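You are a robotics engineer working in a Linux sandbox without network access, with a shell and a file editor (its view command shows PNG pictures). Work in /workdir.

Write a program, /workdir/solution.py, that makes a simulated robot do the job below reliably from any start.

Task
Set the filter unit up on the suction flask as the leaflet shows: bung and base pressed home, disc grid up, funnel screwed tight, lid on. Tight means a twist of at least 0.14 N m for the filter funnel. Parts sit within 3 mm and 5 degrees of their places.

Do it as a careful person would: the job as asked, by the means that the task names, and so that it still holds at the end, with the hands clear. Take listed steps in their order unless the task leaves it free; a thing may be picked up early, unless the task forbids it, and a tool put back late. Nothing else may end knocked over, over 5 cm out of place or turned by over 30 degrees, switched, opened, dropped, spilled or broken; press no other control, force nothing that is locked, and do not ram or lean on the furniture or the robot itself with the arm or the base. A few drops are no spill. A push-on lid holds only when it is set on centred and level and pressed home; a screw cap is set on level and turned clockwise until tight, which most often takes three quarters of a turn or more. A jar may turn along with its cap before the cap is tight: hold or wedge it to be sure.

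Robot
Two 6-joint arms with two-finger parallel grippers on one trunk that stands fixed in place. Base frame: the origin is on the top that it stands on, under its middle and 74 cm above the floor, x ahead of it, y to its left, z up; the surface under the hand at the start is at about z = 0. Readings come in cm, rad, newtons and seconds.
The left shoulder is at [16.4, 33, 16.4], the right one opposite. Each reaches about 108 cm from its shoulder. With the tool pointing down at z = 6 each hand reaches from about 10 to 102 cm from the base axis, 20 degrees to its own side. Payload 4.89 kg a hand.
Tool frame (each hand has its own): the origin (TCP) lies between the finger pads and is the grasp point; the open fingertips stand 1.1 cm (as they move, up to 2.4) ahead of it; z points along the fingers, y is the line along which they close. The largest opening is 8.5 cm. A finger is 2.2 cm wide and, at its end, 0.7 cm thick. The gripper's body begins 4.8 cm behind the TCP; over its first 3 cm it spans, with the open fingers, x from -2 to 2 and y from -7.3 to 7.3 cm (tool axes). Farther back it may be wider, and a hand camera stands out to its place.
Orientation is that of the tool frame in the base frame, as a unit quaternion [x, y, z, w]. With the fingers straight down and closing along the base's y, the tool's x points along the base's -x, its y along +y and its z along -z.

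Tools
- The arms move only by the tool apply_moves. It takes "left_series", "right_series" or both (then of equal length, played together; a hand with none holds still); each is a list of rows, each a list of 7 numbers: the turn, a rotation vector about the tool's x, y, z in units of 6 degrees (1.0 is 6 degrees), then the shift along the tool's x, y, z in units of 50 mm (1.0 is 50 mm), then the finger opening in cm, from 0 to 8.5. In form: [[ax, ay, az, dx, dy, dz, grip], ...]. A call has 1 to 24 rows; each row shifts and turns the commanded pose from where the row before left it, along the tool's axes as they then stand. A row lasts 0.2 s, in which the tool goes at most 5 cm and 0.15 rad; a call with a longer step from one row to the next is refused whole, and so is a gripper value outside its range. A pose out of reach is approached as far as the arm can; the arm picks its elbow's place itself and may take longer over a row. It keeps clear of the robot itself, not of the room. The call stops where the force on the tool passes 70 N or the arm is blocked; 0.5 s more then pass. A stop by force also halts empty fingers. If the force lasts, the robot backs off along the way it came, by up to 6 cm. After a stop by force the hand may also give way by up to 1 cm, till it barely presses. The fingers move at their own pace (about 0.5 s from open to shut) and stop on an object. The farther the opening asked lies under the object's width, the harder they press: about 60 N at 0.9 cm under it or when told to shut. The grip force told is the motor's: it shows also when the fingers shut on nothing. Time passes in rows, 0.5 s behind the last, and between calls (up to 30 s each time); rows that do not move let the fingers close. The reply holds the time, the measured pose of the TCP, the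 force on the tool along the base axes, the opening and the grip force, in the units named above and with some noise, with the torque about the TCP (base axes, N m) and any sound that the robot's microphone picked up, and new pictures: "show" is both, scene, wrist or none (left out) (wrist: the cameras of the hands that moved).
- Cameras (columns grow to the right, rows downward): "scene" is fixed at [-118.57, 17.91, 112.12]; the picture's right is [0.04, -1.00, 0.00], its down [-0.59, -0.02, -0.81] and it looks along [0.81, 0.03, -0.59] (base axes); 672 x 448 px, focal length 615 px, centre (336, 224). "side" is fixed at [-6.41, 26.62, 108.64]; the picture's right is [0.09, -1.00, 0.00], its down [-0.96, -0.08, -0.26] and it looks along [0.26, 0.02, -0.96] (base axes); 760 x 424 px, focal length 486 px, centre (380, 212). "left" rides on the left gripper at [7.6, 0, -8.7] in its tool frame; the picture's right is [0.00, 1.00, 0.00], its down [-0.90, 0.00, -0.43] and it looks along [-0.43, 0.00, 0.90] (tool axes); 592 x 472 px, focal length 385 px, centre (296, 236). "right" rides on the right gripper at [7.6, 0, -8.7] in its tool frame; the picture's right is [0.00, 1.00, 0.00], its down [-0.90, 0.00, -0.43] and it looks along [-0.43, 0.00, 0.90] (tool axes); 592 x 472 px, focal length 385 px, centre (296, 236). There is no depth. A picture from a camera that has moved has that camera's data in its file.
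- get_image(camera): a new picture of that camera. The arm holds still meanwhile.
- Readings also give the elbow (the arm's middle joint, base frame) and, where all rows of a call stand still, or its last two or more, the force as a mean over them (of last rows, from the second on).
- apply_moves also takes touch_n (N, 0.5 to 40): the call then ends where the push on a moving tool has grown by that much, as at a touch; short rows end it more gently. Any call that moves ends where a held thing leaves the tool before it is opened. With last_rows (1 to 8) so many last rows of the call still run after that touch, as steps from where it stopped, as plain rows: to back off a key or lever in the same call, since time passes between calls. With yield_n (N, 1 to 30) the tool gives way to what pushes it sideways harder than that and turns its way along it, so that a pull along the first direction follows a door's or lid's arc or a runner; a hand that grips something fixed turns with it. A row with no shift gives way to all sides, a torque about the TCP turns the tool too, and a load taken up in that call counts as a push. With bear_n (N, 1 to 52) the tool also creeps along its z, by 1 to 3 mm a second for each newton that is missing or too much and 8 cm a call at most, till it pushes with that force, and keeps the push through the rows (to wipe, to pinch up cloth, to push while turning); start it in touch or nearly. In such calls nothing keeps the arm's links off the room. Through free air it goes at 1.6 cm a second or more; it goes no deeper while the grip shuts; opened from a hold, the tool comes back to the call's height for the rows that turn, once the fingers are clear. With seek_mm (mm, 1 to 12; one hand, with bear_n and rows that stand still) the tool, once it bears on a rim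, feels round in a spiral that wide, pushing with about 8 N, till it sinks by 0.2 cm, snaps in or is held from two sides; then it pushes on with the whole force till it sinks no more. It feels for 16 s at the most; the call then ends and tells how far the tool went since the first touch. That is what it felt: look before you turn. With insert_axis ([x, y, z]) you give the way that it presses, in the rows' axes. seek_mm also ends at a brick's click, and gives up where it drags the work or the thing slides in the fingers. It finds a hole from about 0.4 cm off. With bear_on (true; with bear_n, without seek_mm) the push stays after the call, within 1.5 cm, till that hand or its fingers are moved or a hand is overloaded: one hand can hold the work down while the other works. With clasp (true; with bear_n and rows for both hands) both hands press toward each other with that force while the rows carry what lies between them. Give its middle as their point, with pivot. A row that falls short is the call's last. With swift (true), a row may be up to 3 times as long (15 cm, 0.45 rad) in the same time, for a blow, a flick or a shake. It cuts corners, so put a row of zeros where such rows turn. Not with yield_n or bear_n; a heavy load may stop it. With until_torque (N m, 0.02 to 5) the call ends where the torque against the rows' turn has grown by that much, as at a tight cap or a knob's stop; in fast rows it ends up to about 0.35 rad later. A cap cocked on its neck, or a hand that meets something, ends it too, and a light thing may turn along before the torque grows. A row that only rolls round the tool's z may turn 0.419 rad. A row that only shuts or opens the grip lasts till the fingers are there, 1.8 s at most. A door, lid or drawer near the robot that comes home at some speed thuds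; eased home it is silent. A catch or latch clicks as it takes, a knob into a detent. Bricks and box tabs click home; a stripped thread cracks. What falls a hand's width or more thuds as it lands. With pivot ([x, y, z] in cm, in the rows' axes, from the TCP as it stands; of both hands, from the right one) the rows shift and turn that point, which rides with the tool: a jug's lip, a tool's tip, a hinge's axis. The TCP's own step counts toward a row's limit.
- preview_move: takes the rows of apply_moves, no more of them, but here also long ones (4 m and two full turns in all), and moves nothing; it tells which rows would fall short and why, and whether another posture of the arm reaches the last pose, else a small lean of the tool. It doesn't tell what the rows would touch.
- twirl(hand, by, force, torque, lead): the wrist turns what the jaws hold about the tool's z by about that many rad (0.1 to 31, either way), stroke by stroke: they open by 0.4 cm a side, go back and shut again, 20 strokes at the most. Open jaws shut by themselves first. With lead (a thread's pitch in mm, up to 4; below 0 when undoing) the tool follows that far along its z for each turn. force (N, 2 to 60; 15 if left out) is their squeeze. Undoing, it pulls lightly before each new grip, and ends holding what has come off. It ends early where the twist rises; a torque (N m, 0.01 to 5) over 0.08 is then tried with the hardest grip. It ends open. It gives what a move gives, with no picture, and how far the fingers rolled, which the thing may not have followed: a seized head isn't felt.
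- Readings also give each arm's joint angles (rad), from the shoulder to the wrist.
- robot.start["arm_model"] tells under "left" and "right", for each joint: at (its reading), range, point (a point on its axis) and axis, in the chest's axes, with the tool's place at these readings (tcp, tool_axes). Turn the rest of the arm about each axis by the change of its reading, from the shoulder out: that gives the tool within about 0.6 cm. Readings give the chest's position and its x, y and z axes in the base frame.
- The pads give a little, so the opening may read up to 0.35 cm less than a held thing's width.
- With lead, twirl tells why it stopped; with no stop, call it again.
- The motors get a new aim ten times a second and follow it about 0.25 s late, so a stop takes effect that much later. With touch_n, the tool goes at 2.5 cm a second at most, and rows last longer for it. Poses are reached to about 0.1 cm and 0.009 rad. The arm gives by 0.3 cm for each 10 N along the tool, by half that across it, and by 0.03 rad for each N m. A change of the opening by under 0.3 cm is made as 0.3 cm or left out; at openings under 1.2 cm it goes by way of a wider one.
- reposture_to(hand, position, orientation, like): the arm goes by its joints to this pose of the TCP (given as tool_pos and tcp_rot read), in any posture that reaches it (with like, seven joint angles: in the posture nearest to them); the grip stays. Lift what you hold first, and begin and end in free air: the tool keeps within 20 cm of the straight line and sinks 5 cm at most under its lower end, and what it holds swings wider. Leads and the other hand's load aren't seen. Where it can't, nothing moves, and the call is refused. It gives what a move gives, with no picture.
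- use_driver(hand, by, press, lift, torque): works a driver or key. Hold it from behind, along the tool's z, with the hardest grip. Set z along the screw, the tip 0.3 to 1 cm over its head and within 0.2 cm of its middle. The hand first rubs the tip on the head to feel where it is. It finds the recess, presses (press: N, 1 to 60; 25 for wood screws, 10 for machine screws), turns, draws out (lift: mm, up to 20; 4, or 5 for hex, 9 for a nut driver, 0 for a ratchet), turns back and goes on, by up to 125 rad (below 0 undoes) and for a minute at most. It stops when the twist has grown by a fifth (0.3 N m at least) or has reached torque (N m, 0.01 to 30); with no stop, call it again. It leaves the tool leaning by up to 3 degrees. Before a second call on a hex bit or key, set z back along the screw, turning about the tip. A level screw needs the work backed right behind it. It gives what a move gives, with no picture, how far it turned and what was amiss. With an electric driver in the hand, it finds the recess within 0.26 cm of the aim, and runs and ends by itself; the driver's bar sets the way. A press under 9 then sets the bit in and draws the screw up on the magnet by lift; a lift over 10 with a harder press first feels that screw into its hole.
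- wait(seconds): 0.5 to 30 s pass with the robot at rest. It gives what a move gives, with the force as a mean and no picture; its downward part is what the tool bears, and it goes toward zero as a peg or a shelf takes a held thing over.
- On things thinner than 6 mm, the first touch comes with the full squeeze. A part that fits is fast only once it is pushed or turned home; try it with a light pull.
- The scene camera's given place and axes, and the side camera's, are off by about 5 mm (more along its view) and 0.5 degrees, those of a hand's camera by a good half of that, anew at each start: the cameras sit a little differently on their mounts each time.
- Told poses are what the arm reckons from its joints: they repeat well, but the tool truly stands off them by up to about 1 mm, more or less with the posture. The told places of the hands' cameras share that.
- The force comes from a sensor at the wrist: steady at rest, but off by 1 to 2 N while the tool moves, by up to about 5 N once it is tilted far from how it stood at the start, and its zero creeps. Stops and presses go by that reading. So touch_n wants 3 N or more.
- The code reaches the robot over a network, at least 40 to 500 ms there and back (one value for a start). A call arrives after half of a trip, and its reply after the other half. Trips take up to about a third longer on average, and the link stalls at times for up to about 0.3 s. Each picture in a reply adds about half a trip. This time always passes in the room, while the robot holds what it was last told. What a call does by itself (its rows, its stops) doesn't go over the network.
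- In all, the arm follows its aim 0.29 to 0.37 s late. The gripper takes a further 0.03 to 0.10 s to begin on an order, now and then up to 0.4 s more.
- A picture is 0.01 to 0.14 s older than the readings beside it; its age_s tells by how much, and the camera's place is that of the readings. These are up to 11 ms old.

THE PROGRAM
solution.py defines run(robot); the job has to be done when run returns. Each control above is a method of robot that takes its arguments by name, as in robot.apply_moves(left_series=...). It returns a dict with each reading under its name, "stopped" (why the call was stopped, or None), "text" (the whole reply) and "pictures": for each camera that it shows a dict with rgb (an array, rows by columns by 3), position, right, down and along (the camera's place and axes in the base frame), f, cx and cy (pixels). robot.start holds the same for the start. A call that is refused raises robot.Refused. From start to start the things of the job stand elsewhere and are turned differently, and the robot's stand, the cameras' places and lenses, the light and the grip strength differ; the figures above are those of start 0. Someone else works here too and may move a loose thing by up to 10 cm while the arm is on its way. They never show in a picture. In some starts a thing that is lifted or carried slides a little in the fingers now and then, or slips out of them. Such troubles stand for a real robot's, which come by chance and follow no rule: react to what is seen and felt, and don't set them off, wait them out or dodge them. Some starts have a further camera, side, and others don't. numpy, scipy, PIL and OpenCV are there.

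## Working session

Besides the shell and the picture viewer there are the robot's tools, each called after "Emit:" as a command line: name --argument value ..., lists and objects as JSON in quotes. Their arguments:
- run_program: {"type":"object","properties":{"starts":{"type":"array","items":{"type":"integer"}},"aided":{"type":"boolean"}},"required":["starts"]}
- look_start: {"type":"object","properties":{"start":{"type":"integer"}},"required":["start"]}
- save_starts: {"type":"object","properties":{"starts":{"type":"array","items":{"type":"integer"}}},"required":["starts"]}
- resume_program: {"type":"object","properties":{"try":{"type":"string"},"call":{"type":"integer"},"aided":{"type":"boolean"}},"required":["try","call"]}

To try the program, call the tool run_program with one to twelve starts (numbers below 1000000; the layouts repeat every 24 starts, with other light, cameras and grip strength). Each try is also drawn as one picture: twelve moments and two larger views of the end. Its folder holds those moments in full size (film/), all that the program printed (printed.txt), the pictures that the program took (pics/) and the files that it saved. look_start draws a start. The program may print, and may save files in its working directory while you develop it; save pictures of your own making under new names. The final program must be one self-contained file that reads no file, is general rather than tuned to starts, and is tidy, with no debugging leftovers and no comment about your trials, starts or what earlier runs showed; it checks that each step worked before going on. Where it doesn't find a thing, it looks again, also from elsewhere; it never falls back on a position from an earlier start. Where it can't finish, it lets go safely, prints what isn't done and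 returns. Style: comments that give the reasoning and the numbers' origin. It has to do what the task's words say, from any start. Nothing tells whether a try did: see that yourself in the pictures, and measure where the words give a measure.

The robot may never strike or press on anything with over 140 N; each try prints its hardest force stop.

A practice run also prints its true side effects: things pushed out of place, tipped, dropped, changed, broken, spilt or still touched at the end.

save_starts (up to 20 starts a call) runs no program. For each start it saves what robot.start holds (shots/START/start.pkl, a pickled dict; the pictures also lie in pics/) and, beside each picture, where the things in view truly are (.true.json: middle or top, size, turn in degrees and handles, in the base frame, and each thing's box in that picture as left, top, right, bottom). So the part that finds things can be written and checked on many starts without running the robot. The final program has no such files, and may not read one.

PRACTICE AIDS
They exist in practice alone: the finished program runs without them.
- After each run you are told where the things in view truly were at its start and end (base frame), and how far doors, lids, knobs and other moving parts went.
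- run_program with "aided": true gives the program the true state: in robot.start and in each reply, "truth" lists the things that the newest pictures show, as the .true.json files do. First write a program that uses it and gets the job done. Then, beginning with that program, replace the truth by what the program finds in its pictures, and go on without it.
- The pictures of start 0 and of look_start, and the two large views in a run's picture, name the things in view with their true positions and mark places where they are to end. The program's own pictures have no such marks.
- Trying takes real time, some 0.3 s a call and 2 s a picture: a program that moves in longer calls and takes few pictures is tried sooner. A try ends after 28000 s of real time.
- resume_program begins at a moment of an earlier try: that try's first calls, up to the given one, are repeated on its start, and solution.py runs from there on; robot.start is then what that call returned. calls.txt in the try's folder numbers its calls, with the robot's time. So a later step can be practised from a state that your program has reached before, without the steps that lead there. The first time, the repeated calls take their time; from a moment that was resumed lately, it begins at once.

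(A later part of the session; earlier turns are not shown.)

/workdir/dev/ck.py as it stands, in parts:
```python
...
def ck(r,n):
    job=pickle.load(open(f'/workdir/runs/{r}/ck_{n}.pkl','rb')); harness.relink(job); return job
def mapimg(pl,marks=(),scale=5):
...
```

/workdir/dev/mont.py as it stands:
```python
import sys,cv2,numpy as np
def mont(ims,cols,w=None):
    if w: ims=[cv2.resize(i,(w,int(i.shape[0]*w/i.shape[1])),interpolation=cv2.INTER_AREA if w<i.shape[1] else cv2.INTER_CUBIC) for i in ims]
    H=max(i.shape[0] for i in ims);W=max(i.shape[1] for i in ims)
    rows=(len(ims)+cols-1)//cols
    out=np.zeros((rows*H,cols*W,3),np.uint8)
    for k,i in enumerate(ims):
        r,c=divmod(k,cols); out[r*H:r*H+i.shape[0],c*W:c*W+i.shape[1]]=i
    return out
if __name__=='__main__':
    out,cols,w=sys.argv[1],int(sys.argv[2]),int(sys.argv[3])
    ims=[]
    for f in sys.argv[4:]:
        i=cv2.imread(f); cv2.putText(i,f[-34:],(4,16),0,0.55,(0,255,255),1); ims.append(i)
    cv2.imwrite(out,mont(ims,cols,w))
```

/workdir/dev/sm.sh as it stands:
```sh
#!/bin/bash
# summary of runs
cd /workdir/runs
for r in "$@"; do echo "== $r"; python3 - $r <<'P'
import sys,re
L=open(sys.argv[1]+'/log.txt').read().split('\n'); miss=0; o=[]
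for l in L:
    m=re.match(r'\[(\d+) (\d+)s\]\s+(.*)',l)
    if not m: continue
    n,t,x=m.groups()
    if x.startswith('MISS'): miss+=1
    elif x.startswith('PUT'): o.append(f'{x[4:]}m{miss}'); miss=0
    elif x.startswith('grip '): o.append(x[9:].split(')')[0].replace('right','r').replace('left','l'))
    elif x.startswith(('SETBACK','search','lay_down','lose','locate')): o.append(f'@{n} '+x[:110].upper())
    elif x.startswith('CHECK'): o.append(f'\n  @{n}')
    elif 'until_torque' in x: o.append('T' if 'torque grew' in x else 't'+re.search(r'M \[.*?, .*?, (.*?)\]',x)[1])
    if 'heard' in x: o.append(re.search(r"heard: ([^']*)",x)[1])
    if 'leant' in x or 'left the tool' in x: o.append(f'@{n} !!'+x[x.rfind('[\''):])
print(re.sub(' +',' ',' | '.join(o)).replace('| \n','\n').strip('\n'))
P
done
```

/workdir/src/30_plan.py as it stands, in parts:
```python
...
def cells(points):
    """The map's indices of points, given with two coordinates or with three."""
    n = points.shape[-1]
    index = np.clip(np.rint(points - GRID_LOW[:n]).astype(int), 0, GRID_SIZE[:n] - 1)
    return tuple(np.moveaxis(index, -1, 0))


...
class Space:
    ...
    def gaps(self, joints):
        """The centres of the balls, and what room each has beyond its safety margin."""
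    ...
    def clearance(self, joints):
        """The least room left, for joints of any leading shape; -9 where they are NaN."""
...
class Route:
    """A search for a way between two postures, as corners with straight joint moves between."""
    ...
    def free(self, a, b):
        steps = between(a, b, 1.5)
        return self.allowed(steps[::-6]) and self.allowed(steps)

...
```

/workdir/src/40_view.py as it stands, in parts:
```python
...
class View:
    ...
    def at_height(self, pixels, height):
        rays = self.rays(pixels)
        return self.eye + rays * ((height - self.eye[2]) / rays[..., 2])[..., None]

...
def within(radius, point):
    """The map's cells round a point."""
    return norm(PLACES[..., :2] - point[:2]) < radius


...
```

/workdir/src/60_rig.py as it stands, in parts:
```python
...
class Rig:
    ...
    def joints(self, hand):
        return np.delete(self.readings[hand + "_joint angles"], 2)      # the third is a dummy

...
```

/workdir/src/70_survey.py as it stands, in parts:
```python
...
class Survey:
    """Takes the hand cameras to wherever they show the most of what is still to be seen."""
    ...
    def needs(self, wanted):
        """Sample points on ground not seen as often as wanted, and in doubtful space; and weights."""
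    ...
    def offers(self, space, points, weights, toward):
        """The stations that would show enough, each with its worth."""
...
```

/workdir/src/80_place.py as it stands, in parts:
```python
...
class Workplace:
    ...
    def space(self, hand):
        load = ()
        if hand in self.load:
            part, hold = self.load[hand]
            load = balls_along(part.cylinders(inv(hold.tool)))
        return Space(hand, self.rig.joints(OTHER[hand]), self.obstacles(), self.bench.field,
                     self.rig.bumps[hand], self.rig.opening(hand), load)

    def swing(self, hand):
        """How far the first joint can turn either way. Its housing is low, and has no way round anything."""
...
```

```bash
cd /workdir; dev/sm.sh 039_start{8,13,1,3,4,5,6,7}; grep -B12 -m1 SETBACK runs/039_start6/log.txt | cut -c1-200
```

```text
== 039_start8
 @0 | @54 SETBACK BLOCKED('STOPPED IN ROW 6 (RIGHT HAND): THE ARM WAS BLOCKED (UPPER ARM ON SOMETHING OUTSIDE); THE COMM 
 @54 | r -30 c3.4 | bung [ 0.02 -0.02 9.9 ]m0 | snap 
 @169 | r 60 c3.5 | base [0.06 0.08 7.77]m0 | snap 
 @213 | r 15 c13.5 | @224 LAY_DOWN RIGHT | disc [-35.77 14.16 0.04]m0 | r -0 c3.3 | disc [-0.02 -0.08 15.51]m1 
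 @267 | r -150 c18.9 | @277 LAY_DOWN RIGHT | @281 SETBACK BLOCKED('THE ARM FELL SHORT OF ITS AIM') 
 @282 | @283 LAY_DOWN RIGHT | funnel [-39.57 14. 2.78]m0 | r 60 c4.3 | funnel [-0. 0.08 15.27]m0 | r -0 c3.1 | t0.02 | T | T 
 @344 | r -15 c2.1 | lid [ 0.02 0.03 22.12]m0
== 039_start13
 @0 | r -0 c2.3 | bung [ 0.05 -0.06 9.72]m0 | snap 
 @131 | r -105 c2.5 | @141 LAY_DOWN RIGHT | base [15.98 -7.47 2.66]m0 | r 45 c1.6 | snap | base [ 0.1 -0.02 7.63]m0 | @189 !!['st 3: the held thing left the tool'] | @189 SETBACK SETBACK('IT SLIPPED OUT OF THE FINGERS') 
 @189 | @198 !!['st 3: the held thing left the tool'] | @198 SETBACK SETBACK('IT SLIPPED OUT OF THE FINGERS') 
 @198 | @205 !!['st 5: the held thing left the tool'] 
 @207 | r 15 c11.3 | @217 LAY_DOWN RIGHT | disc [15.69 -3.38 -0.03]m0 | r -0 c1.6 | disc [-0.16 -0.12 15.39]m3 
 @269 | r -95 c3.2 | @279 LAY_DOWN RIGHT | funnel [ -4.48 -15.68 2.9 ]m0 | r 30 c1.1 | funnel [-0.07 -0.01 15.2 ]m1 | r -0 c0.8 | t0.03 | T | T 
 @338 | r -0 c0.8 | lid [-0.03 0.03 21.9 ]m0
== 039_start1
 @0 | r -0 c1.6 | bung [ 0.01 -0.03 9.8 ]m0 | snap 
 @140 | r 60 c1.8 | @169 SETBACK SETBACK('IT DID NOT GO INTO ITS SEAT') 
 @171 | snap | base [ 0.13 -0.04 7.67]m0 
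 @202 | r -0 c2.0 | disc [-0.05 -0.02 15.58]m0 
 @231 | r 75 c2.4 | funnel [ 0.11 -0.1 15.22]m1 | r -0 c0.9 | t0.02 | T | T 
 @286 | r -0 c0.7 | lid [ 0.06 -0.01 22.02]m0
== 039_start3
 @0 | r -0 c2.2 | bung [-0.04 0.04 9.85]m0 | snap | @134 !!['st 5: the held thing left the tool'] 
 @136 | r 60 c2.0 | snap | base [-0.08 0.07 7.69]m0 
 @174 | r -30 c11.0 | @184 LAY_DOWN RIGHT | disc [-25.41 -2.62 0.01]m0 | r -0 c1.6 | disc [ 0.07 -0.02 15.52]m3 
 @234 | l 75 c3.5 | funnel [-0.15 0.04 15.26]m0 | r -0 c1.0 | t0.03 | T | T 
 @285 | r -15 c2.1 | lid [-0.04 0.07 21.93]m0
== 039_start4
 @0 | l -0 c1.3 | bung [-0.01 -0.09 9.77]m0 | snap 
 @119 | l 30 c1.3 | base [-0.04 0.04 7.74]m0 | snap 
 @157 | l -0 c1.9 | @171 !!['st 6: the held thing left the tool'] | @171 SETBACK SETBACK('IT SLIPPED OUT OF THE FINGERS') 
 @172 | @172 LOCATE DISC | l -0 c1.6 | disc [-0. 0.06 15.39]m0 
 @205 | l 30 c1.0 | funnel [-0.08 0.04 15.2 ]m0 | l -0 c0.8 | t-0.02 | T | T 
 @252 | l -0 c0.8 | lid [ 0.01 0.04 21.96]m0
== 039_start5
 @0 | @84 LOSE BUNG | @84 SETBACK SETBACK('NO HAND CAN TAKE IT WHERE IT LIES') 
 @84 | @84 LOCATE BUNG | @84 SEARCH BUNG | @106 LOSE BUNG | @106 SETBACK SETBACK('NO HAND CAN TAKE IT WHERE IT LIES') 
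 @106 | @106 LOCATE BUNG | @106 SEARCH BUNG | @128 LOSE BUNG | @128 SETBACK SETBACK('NO HAND CAN TAKE IT WHERE IT LIES') 
 @128 | @128 LOCATE BUNG | @128 SEARCH BUNG | l -65 c3.2 | @162 LAY_DOWN LEFT | bung [-26.01 67.71 -0.52]m0 | l -55 c0.5 | @179 LAY_DOWN LEFT | bung [-16.66 56.91 2. ]m0 | l -55 c0.9 | @195 LAY_DOWN LEFT | bung [-16.77 56.74 2.27]m0 | l -55 c0.9 | @210 LAY_DOWN LEFT | bung [-16.79 56.74 2.25]m0 | l -55 c0.9 | @224 SETBACK SETBACK('IT DID NOT GET TO ITS SEAT') 
 @225 | @226 LAY_DOWN LEFT | bung [-16.85 56.74 2.23]m0 | l -55 c0.9 | @241 LAY_DOWN LEFT | bung [-16.79 56.74 2.26]m0 | l -55 c0.9 | @256 LAY_DOWN LEFT | bung [-16.79 56.73 2.23]m0 | l -55 c0.9 | @271 LAY_DOWN LEFT | bung [-16.84 56.76 2.24]m0 | l -55 c0.9 | @286 LAY_DOWN LEFT | bung [-16.71 56.9 2.26]m0 | l -55 c0.9 | @300 SETBACK SETBACK('IT DID NOT GET TO ITS SEAT')
== 039_start6
 @0 | l -0 c1.6 | bung [-0.02 -0.01 9.78]m0 | snap 
 @130 | l 45 c2.7 | @158 SETBACK SETBACK('IT DID NOT GO INTO ITS SEAT') 
 @160 | @177 SETBACK SETBACK('IT DID NOT GO INTO ITS SEAT') 
 @179 | @196 SETBACK SETBACK('IT DID NOT GO INTO ITS SEAT') 
 @198 | @215 SETBACK SETBACK('IT DID NOT GO INTO ITS SEAT') 
 @217 | @234 SETBACK SETBACK('IT DID NOT GO INTO ITS SEAT')
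== 039_start7
 @0 | l -0 c2.1 | bung [ 0.04 -0.03 9.76]m0 | snap 
 @141 | l 45 c3.2 | @168 SETBACK SETBACK('IT DID NOT GO INTO ITS SEAT') 
 @170 | @187 SETBACK SETBACK('IT DID NOT GO INTO ITS SEAT') 
 @189 | @206 SETBACK SETBACK('IT DID NOT GO INTO ITS SEAT') 
 @208 | @225 SETBACK SETBACK('IT DID NOT GO INTO ITS SEAT') 
 @227 | @243 SETBACK SETBACK('IT DID NOT GO INTO ITS SEAT')
[146 481s] set_on left base
[147 482s] hold base ['0.83', '0.84'] 337 [ 0.01 -0.01  0.    0.06  0.1  -0.06] [ 51.1  -24.17  19.44] tilt 0.3 z 15.34 TRUE [51.1, -24.2, 19.5] y45.0 t1 z15.4
[149 486s] hold base ['0.83', '0.83'] 337 [-0.    0.    0.01  0.01  0.02 -0.01] [ 51.21 -24.32  18.  ] tilt 0.4 z 13.90 TRUE [51.2, -24.3, 18.1] y45.0 t0 z14.0
[149 487s] confirm bung True 1 m0.96 s0.96 n127 [ 51.06 -24.37  11.02] tilt 0.0 z 9.67 TRUE [51.0, -24.4, 11.1] y175.0 t0 z9.7
[149 487s] confirm bung True 2 m0.96 s0.96 n212 [ 51.06 -24.38  11.01] tilt 0.0 z 9.66 TRUE [51.0, -24.4, 11.1] y175.0 t0 z9.7
[151 491s] hold base ['0.80', '0.80'] 337 [ 0.   -0.   -0.01 -0.05 -0.03  0.05] [ 51.22 -24.23  17.28] tilt 0.4 z 13.18 TRUE [51.2, -24.2, 17.4] y45.0 t0 z13.3
[151 491s] confirm bung True 1 m0.91 s0.91 n131 [ 51.07 -24.39  11.  ] tilt 0.0 z 9.65 TRUE [51.0, -24.4, 11.1] y175.0 t0 z9.7
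[151 492s] confirm bung True 2 m0.93 s0.93 n257 [ 51.05 -24.39  10.98] tilt 0.0 z 9.63 TRUE [51.0, -24.4, 11.1] y175.0 t0 z9.7
[155 502s]   l {'touch_n': 20.0} n24 g4.8 [51.46, -24.11, 17.25] F [-0.7, 0.4, 0.4] M [0.03, -0.1, 0.0] op 5.52 41.3 
[156 508s]   l {'touch_n': 20.0} n24 g4.8 [51.42, -24.09, 14.85] F [-0.2, 0.5, 0.6] M [0.03, -0.06, 0.0] op 5.52 41.1 
[157 511s]   l {'touch_n': 20.0} n10 g4.8 [51.47, -24.1, 14.74] F [-4.2, 2.4, 18.5] M [0.1, 0.05, -0.05] op 5.52 41.7 
[158 513s] hold base ['0.80', '0.82'] 299 [-0.01  0.    0.01 -0.01 -0.01  0.01] [ 51.07 -24.25  11.74] tilt 0.1 z 7.64 TRUE [51.1, -24.3, 11.8] y45.0 t0 z7.7
[158 513s] SETBACK Setback('it did not go into its seat')
```

```bash
cd /workdir; awk -F'[][ ]' '$2>=178 && $2<=190' runs/039_start13/log.txt | cut -c1-230; awk -F'[][ ]' '$2>=50 && $2<=56' runs/039_start8/log.txt | cut -c1-230;  awk -F'[][ ]' '$2>=276 && $2<=283' runs/039_start8/log.txt | cut -c1-230; grep -B1 "spot flask" runs/039_start8/log.txt | cut -c1-200; cat > /tmp/a.py <<'E'
import sys; sys.path.insert(0,'/workdir/dev')
from ck import *
job=ck('039_start5',84); pl=job.place; rig=job.rig
print(rig.joints('left'),rig.joints('right'),pl.swing('left'),pl.swing('right'))
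cv2.imwrite('/workdir/v/m5.png',mapimg(pl))
job=ck('039_start8',54); pl=job.place; rig=job.rig; print(rig.bumps,rig.joints('right'),pl.bench.flask_found,pl.poses.keys())
cv2.imwrite('/workdir/v/m8.png',mapimg(pl))
job=ck('039_start8',282); print(job.rig.bumps)
E
python3 /tmp/a.py; cd v; python3 ../dev/mont.py m.png 1 900 m8.png m5.png
```

```text
[179 568s] press_home base
[183 575s] inspect True base 1 s0.90 n152 [ 37.2  -44.44  11.78] tilt 0.4 z 7.68 TRUE [37.1, -44.5, 11.7] y33.0 t0 z7.6
[185 580s]   r {'touch_n': 4.0} n23 g1.2 [37.23, -44.46, 17.79] F [-0.1, 0.6, 0.8] M [-0.11, -0.04, 0.01] op 1.24 0.0 ['st 15: TOUCH']
[186 584s]   r {'bear_n': 50.0, 'insert_axis': [0.0018485451949315894, 0.0007614007775880383, 0.9999980015727625]} n10 g1.2 [37.23, -44.45, 17.76] F [-11.5, 6.1, 48.8] M [0.15, 0.5, 0.0] op 1.12 6.8 
[187 587s]   r {'bear_n': 3.0, 'insert_axis': [0.0018485451949315894, 0.0007614007775880383, 0.9999980015727625]} n6 g1.2 [37.18, -44.41, 17.79] F [-1.0, 0.9, 3.5] M [-0.07, 0.07, 0.01] op 1.01 0.0 
[187 587s] let_go right
[189 590s]   r {} n8 g1.2 [37.22, -44.42, 19.38] F [0.3, 0.8, -0.3] M [-0.13, 0.05, -0.01] op 1.31 0.2 ['st 3: the held thing left the tool']
[189 590s] SETBACK Setback('it slipped out of the fingers')
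[189 590s] CHECKPOINT
[189 590s] press_home base
[52 96s]   sightings [(0.51, 20, -31, 0), (0.26, 80, -46, 0), (0.06, 9, -18, 0)]
[52 96s] spot flask True 6 [ 20.57 -31.85   5.5 ] tilt 0.0 z 0.00 TRUE [20.6, -32.4, 5.5] y-45.0 t0 z0.0
[53 99s]   r {} n23 g8.5 [10.93, -30.78, 47.83] F [-0.1, 0.2, 0.2] M [-0.03, -0.01, 0.01] op 8.51 0.1 ['stops so far: 1', 'st 6: the arm was blocked (upper arm on something outside)']
[54 100s]   r {} n5 g8.5 [9.65, -29.05, 47.84] F [0.3, -0.2, 0.0] M [0.02, 0.04, 0.0] op 8.51 0.0 ['stops so far: 1']
[54 100s] SETBACK Blocked('stopped in row 6 (right hand): the arm was blocked (upper arm on something outside); the commanded pose is now the measured one')
[54 100s] CHECKPOINT
[55 101s]   l {} n2 g8.5 [55.99, 1.56, 50.66] F [-0.1, 0.5, 0.4] M [-0.08, -0.01, 0.01] op 8.51 0.0 ['stops so far: 1']
[276 771s]   r {} n6 g5.1 [29.08, -50.1, 6.38] F [-0.1, 3.3, 1.1] M [-0.16, -0.14, 0.41] op 5.63 27.9 ['stops so far: 1']
[276 771s] deliver right funnel
[277 774s] hold funnel ['0.07', '0.27', '0.31'] 474 [-0.07  0.03  0.1   0.22  0.81 -0.26] [ 26.08 -50.63   4.86] tilt 94.8 z 5.19 TRUE [25.7, -50.9, 4.3] y-99.0 t91 z1.1
[277 780s] lay_down right
[278 797s]   r {} n24 g5.1 [2.48, -22.59, 65.61] F [0.6, -0.3, -1.2] M [0.05, 0.05, 0.0] op 5.61 26.7 ['stops so far: 1']
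[279 800s]   r {} n10 g5.1 [-1.78, -41.1, 72.82] F [0.7, -0.4, -1.5] M [0.16, 0.09, -0.01] op 5.61 26.3 ['right hand out of reach, approached as far as the arm can: row 6 (row 6: joint 1 at its end (1 is at the shoulder); short by
[280 809s]   r {} n24 g5.1 [39.3, -37.93, 18.42] F [-0.1, 3.0, 1.9] M [-0.14, -0.17, 0.26] op 5.61 26.9 ['stops so far: 1']
[281 812s]   r {} n7 g5.1 [28.88, -50.05, 6.39] F [0.2, 3.8, 2.2] M [-0.15, -0.25, 0.49] op 5.61 26.8 ['stops so far: 1']
[281 812s] SETBACK Blocked('the arm fell short of its aim')
[282 813s]   r {} n3 g5.1 [28.88, -50.05, 6.4] F [0.2, 3.7, 2.1] M [-0.15, -0.23, 0.47] op 5.61 26.7 ['stops so far: 1']
[282 813s] CHECKPOINT
[282 813s] deliver right funnel
[283 817s] hold funnel ['0.15', '0.72', '0.71'] 461 [ 0.   -0.    0.   -0.07  0.02  0.06] [ 25.6  -50.85   4.07] tilt 102.1 z 4.89 TRUE [25.7, -50.9, 4.0] y-174.0 t102 z0.4
[283 826s] lay_down right
[52 96s]   sightings [(0.51, 20, -31, 0), (0.26, 80, -46, 0), (0.06, 9, -18, 0)]
[52 96s] spot flask True 6 [ 20.57 -31.85   5.5 ] tilt 0.0 z 0.00 TRUE [20.6, -32.4, 5.5] y-45.0 t0 z0.0
--
[102 180s]   sightings [(0.82, 22, -34, 0), (0.05, -17, -42, 0), (0.04, 42, -22, 0)]
[102 181s] spot flask True 6 [ 22.77 -34.25   5.5 ] tilt 0.0 z 0.00 TRUE [22.8, -34.4, 5.5] y-31.0 t0 z0.0
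--
[130 262s]   sightings [(0.6, 22, -34, 0), (0.28, 73, -77, 0), (0.17, 50, -59, 0)]
[130 263s] spot flask True 10 [ 22.66 -34.31   5.5 ] tilt 0.0 z 0.00 TRUE [22.8, -34.4, 5.5] y-31.0 t0 z0.0
[ 0.51  0.37  0.6   1.09  1.96 -1.86] [-0.68 -0.47  1.4   0.54  1.53  0.1 ] [np.float64(0.263), np.float64(0.5630000000000001)] [np.float64(-0.8290000000000001), np.float64(-0.47900000000000004)]
{'left': [], 'right': [(array([-0.56, -0.96,  1.6 ,  0.62,  1.62, -0.2 ]), array([70., 70.,  0.,  0.,  0.,  0.]))]} [-0.33 -0.95  1.61  0.66  1.57 -0.33] True dict_keys([<lib.Part object at 0x7f331a90c050>])
{'left': [], 'right': [(array([-0.56, -0.96,  1.6 ,  0.62,  1.62, -0.2 ]), array([70., 70.,  0.,  0.,  0.,  0.])), (array([ 1.82, -0.65,  0.87,  0.73,  1.83,  0.24]), array([70., 70., 55., 30., 27., 12.]))]}
```

View /workdir/v/m.png

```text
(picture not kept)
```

```bash
cd /workdir; sed -n '/^PLACES/,$p' src/40_view.py | head -150; grep -n "^def \|^class " src/40_view.py
```

```text
PLACES = np.dstack([*np.indices(GRID_SIZE[:2]), np.zeros(GRID_SIZE[:2])]) + GRID_LOW
# From just under a shoulder's housing to just over a standing leaflet.
LEVELS = np.arange(9.0, 28.0, 2.0)
VOXELS = (PLACES[:, :, None] + LEVELS[:, None] * Z).astype(np.float32)


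def within(radius, point):
    """The map's cells round a point."""
    return norm(PLACES[..., :2] - point[:2]) < radius


class BenchMap:
    """What stands on the bench, as heights.

    Stereo alone misses too much. So the space that the arms sweep counts as
    occupied until a picture has looked through it, onto something plain or
    onto something that is measured to lie farther on.
    """

    def __init__(self):
        self.points, self.rays = np.zeros((0, 3)), np.zeros((0, 3))
        self.doubt = np.ones(VOXELS.shape[:3], bool)
        self.void = np.zeros(GRID_SIZE, bool)
        self.tries = np.zeros(VOXELS.shape[:3], int)
        self.flask_found = False
        self.heights = self.field = None

    def clear(self, balls):
        """Nothing else is where the robot starts. The rim is what plans keep between it and the map."""
        for ball in balls[balls[:, 2] - balls[:, 3] < LEVELS[-1] + 2]:
            near = within(ball[3] + 1.9, ball)
            half = np.sqrt((ball[3] + 1.9) ** 2 - norm(PLACES[near] - flat(ball[:3])) ** 2)[:, None]
            self.doubt[near] &= (LEVELS > ball[2] + half) | (LEVELS < ball[2] - half) & (ball[2] > 20)
            self.void[near] |= np.abs(STOREYS - ball[2]) < half

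    def look_through(self, view, ceiling=99.0):
        _, energy, grain = detail(view)
        robot = view.robot_mask()[::2, ::2]
        ceiling = np.where((energy[::2, ::2] > 6 * grain) & ~robot, ceiling, 0.0)
        ceiling = ndimage.grey_dilation(ceiling, 5)     # allows for the error in the camera's pose
        pixels = view.project(VOXELS[self.doubt])
        inside = view.inside(pixels, 6)
        columns, rows = (pixels[inside] / 2).astype(int).T
        where = tuple(np.argwhere(self.doubt)[inside].T)
        self.tries[where] += ~robot[rows, columns] & (view.name in HANDS)
        self.doubt[where] = robot[rows, columns] | (LEVELS[where[2]] < ceiling[rows, columns])

    def add(self, views):
        points, ceiling = stereo(views)
        self.points = np.vstack([self.points, points])
        self.rays = np.vstack([self.rays, unit(points - views[0].eye)])
        self.look_through(views[0], ceiling)
        for view in views[1:]:
            self.look_through(view)

    def forget(self, cylinders):
        """Takes out the things that are kept track of by themselves."""
        # Stereo fattens an edge by up to 2 cm, and errs by more along the line of sight.
        kept = np.all([distance_to_cylinders(self.points + along * self.rays, cylinders) > 2.2
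                       for along in (-2, 0, 2, 4)], 0)
        self.points, self.rays = self.points[kept], self.rays[kept]
        self.doubt[self.doubt] = distance_to_cylinders(VOXELS[self.doubt], cylinders) > 4

    def measured(self):
        count = np.zeros(GRID_SIZE)
        np.add.at(count, cells(self.points), 1)
        # A real edge gives a run of points; a mismatch stands alone.
        solid = (count > 0) & (27 * ndimage.uniform_filter(count, 3) > 7.5)
        heights = np.max(solid * STOREYS, 2).astype(float)
        return ndimage.grey_closing(heights, 5)     # blank faces between their edges

    def suspect(self, measured):
        """The doubtful voxels that could rest on others: nothing floats, and little overhangs."""
        suspect = self.doubt.copy()
        if self.flask_found:
            # The flask is the one slim thing that is tall enough to matter and hard to measure.
            feet = ndimage.grey_opening(suspect[..., 0], 3) | (measured >= LEVELS[0])
            islands = ndimage.label(ndimage.grey_dilation(feet, 3))[0]
            spans = [0] + [max(islands[box].shape) for box in ndimage.find_objects(islands)]
            suspect[..., 0] &= np.array(spans)[islands] > 31
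        for k in range(1, len(LEVELS)):
            suspect[..., k] &= ndimage.binary_dilation(suspect[..., k - 1], iterations=2)
        return suspect & (LEVELS > measured[..., None])

    def update(self):
        measured = self.measured()
        self.heights = np.maximum(measured, np.max(self.suspect(measured) * LEVELS, 2))
        self.field = distance_field(under(measured) | under(self.heights) & ~self.void)
9:class View:
83:def behind_balls(eye, points, balls):
90:def sample(image, pixels):
96:def detail(view):
104:def stereo(views):
148:def within(radius, point):
153:class BenchMap:
```

```bash
cd /workdir; sed -n 9,146p src/40_view.py; sed -n 53,55p runs/039_start8/calls.txt | cut -c1-200; cat > /tmp/a.py <<'E'
import sys; sys.path.insert(0,'/workdir/dev')
from ck import *
job=ck('039_start8',54); pl=job.place; rig=job.rig
sp=pl.space('right'); c,g=sp.gaps(rig.joints('right')[None]); k=np.argsort(g[0])[:5]; print(k,g[0,k],c[0,k])
job=ck('039_start5',84); pl=job.place; rig=job.rig
S=Survey(rig,pl.bench,pl.space); f=rig.latest['scene'].at_height(rig.latest['scene'].centre,8.); print(f)
pts,w=S.needs(0.*within(1,f)); print(len(w),w.sum())
for h in HANDS:
    print(h,pl.space(h).clearance(rig.joints(h)))
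    O=sorted(S.offers(pl.space(h),pts,w,f),key=lambda o:-o[0])
    for g,sp,q in O[:8]: print(round(g),q[0],Route(sp,rig.joints(h),q[0],2.5).free(rig.joints(h),q[0]))
p=np.array([0.,-22,15]); print(pl.bench.tries[cells(p[:2])],pl.bench.doubt[cells(p[:2])])
E
python3 /tmp/a.py; cd v; python3 ../dev/mont.py m.png 5 300 $(ls ../runs/039_start5/pics/*.png | awk 'NR>4 && NR<52 && NR%3==0')
```

```text
class View:
    """A picture with its camera, and the robot's own balls, which hide a part of it."""

    def __init__(self, name, rgb, told, focal, centre, balls):
        self.name, self.focal, self.centre, self.balls = name, focal, centre, balls
        self.rgb, self.shape = rgb, rgb.shape[:2]
        self.told = told
        self.pose = told        # until the error of the camera's mount is known
        self.held = []          # the (solid, pose) of what the hand carries before its camera

    def edges(self):
        return Edges(self)

    def colours(self):
        return colour_masks(self)

    @property
    def eye(self):
        return self.pose[:3, 3]

    @property
    def tool(self):
        """Where the tool was that carries the camera."""
        return self.told @ inv(CAMERA)

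    def project(self, points):
        local = (points - self.eye) @ self.pose[:3, :3]
        return self.centre + self.focal * local[..., :2] / np.maximum(local[..., 2:], 1e-3)

    def rays(self, pixels):
        local = (np.asarray(pixels) - self.centre) / self.focal
        return local @ self.pose[:3, :2].T + self.pose[:3, 2]

    def at_height(self, pixels, height):
        rays = self.rays(pixels)
        return self.eye + rays * ((height - self.eye[2]) / rays[..., 2])[..., None]

    def homography(self, height):
        """From x and y on a level plane to pixels."""
        lens = np.diag([self.focal, self.focal, 1.0])
        lens[:2, 2] = self.centre
        return lens @ self.pose[:3, :3].T @ np.c_[X, Y, height * Z - self.eye]

    def inside(self, pixels, border=3):
        return np.all((pixels >= border) & (pixels <= np.array(self.shape[::-1]) - 1 - border), -1)

    def shows(self, points, border=3):
        """Which points lie in the picture with no part of the robot before them."""
        shown = self.inside(self.project(points), border)
        shown[shown] = ~behind_balls(self.eye, points[shown], self.balls)
        return shown

    def hidden(self, points, things):
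        """Which points lie behind any of some (solid, pose) pairs."""
        hidden = np.zeros(len(points), bool)
        for solid, pose in things:
            hidden |= solid.hides(apply(inv(pose), points), apply(inv(pose), self.eye))
        return hidden

    def robot_mask(self):
        mask = np.zeros(self.shape, np.uint8)
        ring = np.array([heading(a) for a in circle(16)])
        for ball in self.balls:
            if (ball[:3] - self.eye) @ self.pose[:3, 2] > ball[3]:
                rim = apply(frame(ball[:3], ball[:3] - self.eye), 1.1 * ball[3] * ring)
                cv2.fillPoly(mask, [np.clip(self.project(rim), -9999, 9999).astype(np.int32)], 1)
        return cv2.dilate(mask, np.ones((9, 9), np.uint8)) > 0

    def grey(self):
        return self.rgb.astype(np.float32).mean(2)


def behind_balls(eye, points, balls):
    rays, offsets = unit(points - eye), balls[:, :3] - eye
    along = rays @ offsets.T
    chord = balls[:, 3] ** 2 - norm(offsets) ** 2 + along ** 2
    return np.any((chord > 0) & (along > 0) & (along < norm(points - eye)[:, None]), 1)


def sample(image, pixels):
    """The image's values at pixels given as (rows, columns, 2)."""
    return cv2.remap(image, pixels.astype(np.float32), None, cv2.INTER_LINEAR,
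                     borderMode=cv2.BORDER_REPLICATE)


def detail(view):
    """The picture's fine pattern, its local energy, and the energy of mere grain."""
    grey = np.log(view.grey() + 12)
    pattern = cv2.GaussianBlur(grey, (0, 0), 0.9) - cv2.GaussianBlur(grey, (0, 0), 2.5)
    energy = cv2.blur(pattern * pattern, (7, 7))
    return pattern, energy, np.percentile(energy, 30)


def stereo(views):
    """Points on edges and print, from pictures taken a few cm apart.

    The others are laid over the first by way of level planes, from the floor
    up; a pixel takes the height at which they agree, if that height is unique.
    Also gives, for every second pixel, the greatest height that it may have.
    """
    first = views[0]
    own, energy, grain = detail(first)
    top = first.eye[2]
    heights = top - 1 / np.linspace(1 / (top + 85), 1 / (top - 33), 110)
    others = [(view, detail(view)[0] * ~view.robot_mask()) for view in views[1:]]
    cost = np.zeros((len(heights),) + own[::2, ::2].shape, np.float32)
    for k, height in enumerate(heights):
        for view, image in others:
            warp = view.homography(height) @ inv(first.homography(height))
            laid = cv2.warpPerspective(image, warp, first.shape[::-1],
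                                       flags=cv2.INTER_LINEAR | cv2.WARP_INVERSE_MAP)
            mismatch = cv2.blur((own - laid) ** 2, (7, 7))
            mismatch /= energy + cv2.blur(laid * laid, (7, 7)) + grain
            cost[k] += mismatch[::2, ::2] / len(others)
    index = np.arange(len(heights))[:, None, None]
    best, least = cost.argmin(0), cost.min(0)
    ceiling = np.where(least < 0.35, heights[np.max(index * (cost < least + 0.1), 0)], 99.0)
    rival = np.where(np.abs(index - best) > 4, cost, 9).min(0)
    rows, columns = np.nonzero((least < 0.15) & (rival > 2 * least + 0.12) & (best > 0)
                               & (best < len(heights) - 1)
                               & ((energy > 8 * grain) & ~first.robot_mask())[::2, ::2])
    k = best[rows, columns]
    before, at, after = (cost[k + d, rows, columns] for d in (-1, 0, 1))
    fine = k + 0.5 * (before - after) / (before - 2 * at + after + 1e-6)
    points = first.at_height(2.0 * np.c_[columns, rows], np.interp(fine, index.ravel(), heights))
    # Farther off than a metre, the error in depth passes a cell of the map.
    points = points[(points[:, 2] > 1.2) & (norm(points - first.eye) < 100)]
    on_robot = norm(points[:, None] - first.balls[:, :3]) < first.balls[:, 3] + 1.8
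    return points[~on_robot.any(1)], ceiling


PLACES = np.dstack([*np.indices(GRID_SIZE[:2]), np.zeros(GRID_SIZE[:2])]) + GRID_LOW
# From just under a shoulder's housing to just over a standing leaflet.
LEVELS = np.arange(9.0, 28.0, 2.0)
VOXELS = (PLACES[:, :, None] + LEVELS[:, None] * Z).astype(np.float32)

53 87.0 s apply_moves
54 88.8 s apply_moves
55 90.0 s apply_moves
[3 0 2 1 4] [0.49 2.19 2.46 3.27 3.94] [[ 10.88 -29.08  16.05]
 [  7.6  -37.26  16.4 ]
 [  9.52 -31.58  16.4 ]
 [  8.56 -34.42  16.4 ]
 [  8.11 -28.15  18.14]]
[ 38.39 -30.88   8.  ]
356 4382.37715968
left 0.3004655838012713
194 [ 0.51  0.37  0.78  1.05  1.23 -1.86] True
186 [0.51 0.37 0.78 0.81 1.66 2.89] True
174 [ 0.51  0.37  0.78  0.84  1.4  -2.66] True
right 0.1304695129394542
[1 5 5 4 4 4 3 2 2 2] [False  True  True  True  True  True  True  True  True  True]
```

View /workdir/v/m.png

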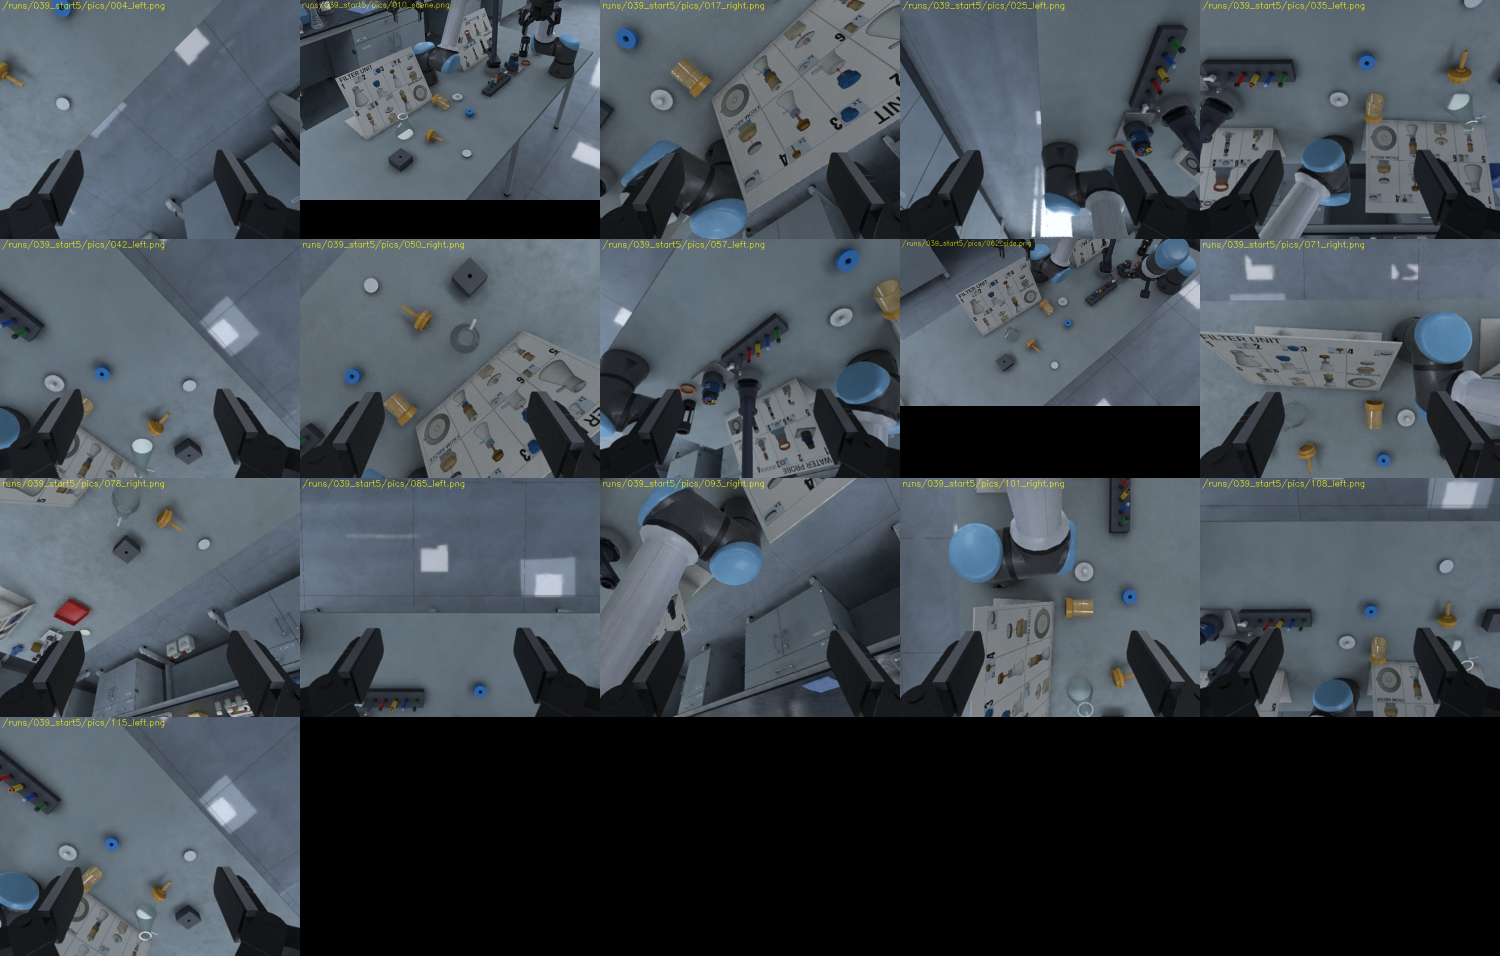

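```bash
cd /workdir; sed -n 1,15p src/20_arm.py; sed -n 36,100p src/20_arm.py; cat dev/t_c.py
```

```text
# ---------------------------------------------------------------------------
# The arms. Link lengths and joint ranges are those of robot.start["arm_model"].
# The formulas are the right arm's; the left arm is its mirror image.
# ---------------------------------------------------------------------------

SHOULDER = np.array([6.0, -42.0, 16.4])     # where the first two joint axes meet
UPPER_ARM, FOREARM, WRIST_LINK, TOOL_LINK = 42.5, 39.2, 10.0, 24.2
UPPER_SIDE, FORE_SIDE, WRIST_SIDE = 13.8, 0.7, 13.4     # offsets along the shoulder axis
UPPER_GIRTH = 8.1       # how far from its axis the upper arm touches things
JOINT_LOW = np.array([-2.967, -1.658, 0.035, -1.152, -2.967, -3.054])
JOINT_HIGH = np.array([2.967, 1.955, 2.862, 4.765, 2.967, 3.054])
# Plans keep off the joints' ends, and off the stretched elbow and wrist,
# where a small step of the tool needs a large one of the joints.
PLAN_LOW = np.maximum(JOINT_LOW + 0.05, [-9, -9, 0.3, -9, 0.25, -9])
PLAN_HIGH = JOINT_HIGH - [0.05, 0.05, 0.04, 0.05, 0.1, 0.05]


def shoulder_of(hand):
    return SHOULDER * MIRROR[hand][:3]


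def links(hand, joints):
    """For each row of joints: the shoulder's place and the links' directions.

    In order: shoulder, shoulder axis, upper arm, across the upper arm,
    forearm, wrist link, and the tool's x, y and z. Any point of the arm is a
    weighted sum of these nine vectors.
    """
    q = np.atleast_2d(joints)[:, :, None]
    out = np.cos(q[:, 0]) * X + np.sin(q[:, 0]) * Y
    side = np.cos(q[:, 0]) * Y - np.sin(q[:, 0]) * X

    def leaning(a):
        return np.sin(a) * out + np.cos(a) * Z

    pitch = q[:, 1] + q[:, 2] - q[:, 3]
    wrist, down = leaning(pitch + np.pi / 2), leaning(pitch + np.pi)
    z = down * np.sin(q[:, 4]) + side * np.cos(q[:, 4])
    across = down * np.cos(q[:, 4]) - side * np.sin(q[:, 4])
    x = -wrist * np.cos(q[:, 5]) - across * np.sin(q[:, 5])
    y = (wrist * np.sin(q[:, 5]) - across * np.cos(q[:, 5])) * MIRROR[hand][1]
    return np.stack([SHOULDER + 0 * out, side, leaning(q[:, 1]), leaning(q[:, 1] + np.pi / 2),
                     leaning(q[:, 1] + q[:, 2]), wrist, x, y, z], 1) * MIRROR[hand][:3]


def on_tool(x, y, z):
    """The weights for links() of a point of the tool frame."""
    return [1, WRIST_SIDE, UPPER_ARM, 0, FOREARM, WRIST_LINK, x, y, TOOL_LINK + z]


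def tool_poses(hand, joints):
    vectors = links(hand, joints)
    poses = np.tile(np.eye(4), (len(vectors), 1, 1))
    poses[:, :3, :3] = vectors[:, 6:].transpose(0, 2, 1)
    poses[:, :3, 3] = np.array(on_tool(0, 0, 0)) @ vectors
    return poses


def joints_for(hand, poses):
    """Joints for the tool poses, with the elbow up and the wrist unflipped; NaN out of reach."""
    shape = np.shape(poses)[:-2]
    poses = mirrored(hand, np.reshape(poses, (-1, 4, 4)))
    x, z = poses[:, :3, 0], poses[:, :3, 2]
    centre = poses[:, :3, 3] - TOOL_LINK * z - SHOULDER
    with np.errstate(invalid="ignore", divide="ignore"):
        pan = np.arctan2(centre[:, 1], centre[:, 0]) - np.arcsin(WRIST_SIDE / norm(centre[:, :2]))
        out = np.c_[np.cos(pan), np.sin(pan), 0 * pan]
        side = np.cross(Z, out)
        wrist = unit(np.cross(z, side))
        end = centre - WRIST_LINK * wrist
        far, high = np.sum(end * out, 1), end[:, 2]
        elbow = np.arccos((far ** 2 + high ** 2 - UPPER_ARM ** 2 - FOREARM ** 2)
                          / (2 * UPPER_ARM * FOREARM))
        lift = np.arctan2(far, high) - np.arctan2(FOREARM * np.sin(elbow),
                                                  UPPER_ARM + FOREARM * np.cos(elbow))
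        pitch = np.arctan2(-wrist[:, 2], np.sum(wrist * out, 1))
        nod = (lift + elbow - pitch - JOINT_LOW[3]) % (2 * np.pi) + JOINT_LOW[3]
        roll = np.arctan2(-np.sum(x * np.cross(z, wrist), 1), -np.sum(x * wrist, 1))
        q = np.c_[pan, lift, elbow, nod, angle(z, side), roll]
        q[~np.all((q >= PLAN_LOW) & (q <= PLAN_HIGH), 1)] = np.nan
from ck import *
class R: pass
for s in range(24):
    r=R(); r.start=pickle.load(open(f'/workdir/shots/{s}/start.pkl','rb'))
    pl=Workplace(r); rig=pl.rig; pl.bench.update(); o=f'{s:2d}'
    for h in HANDS:
        q0=rig.joints(h); now=lookout(*q0[[0,1,5]])
        sp=pl.space(h); T=stations(h,now,[now[0]]); j,room=sp.rate(T)
        ok=room>min(0,sp.clearance(now)-.05)
        n=sum(Route(sp,now,q[0],2.5).free(now,q[0]) for q in j[ok])
        o+=f' | {h} lift {q0[1]:5.2f} el {q0[2]:.2f}->{now[2]:5.2f} gap {sp.clearance(now):5.2f} best {room.max():5.2f} ok {ok.sum():3d} free {n:3d}'
    print(o)
```

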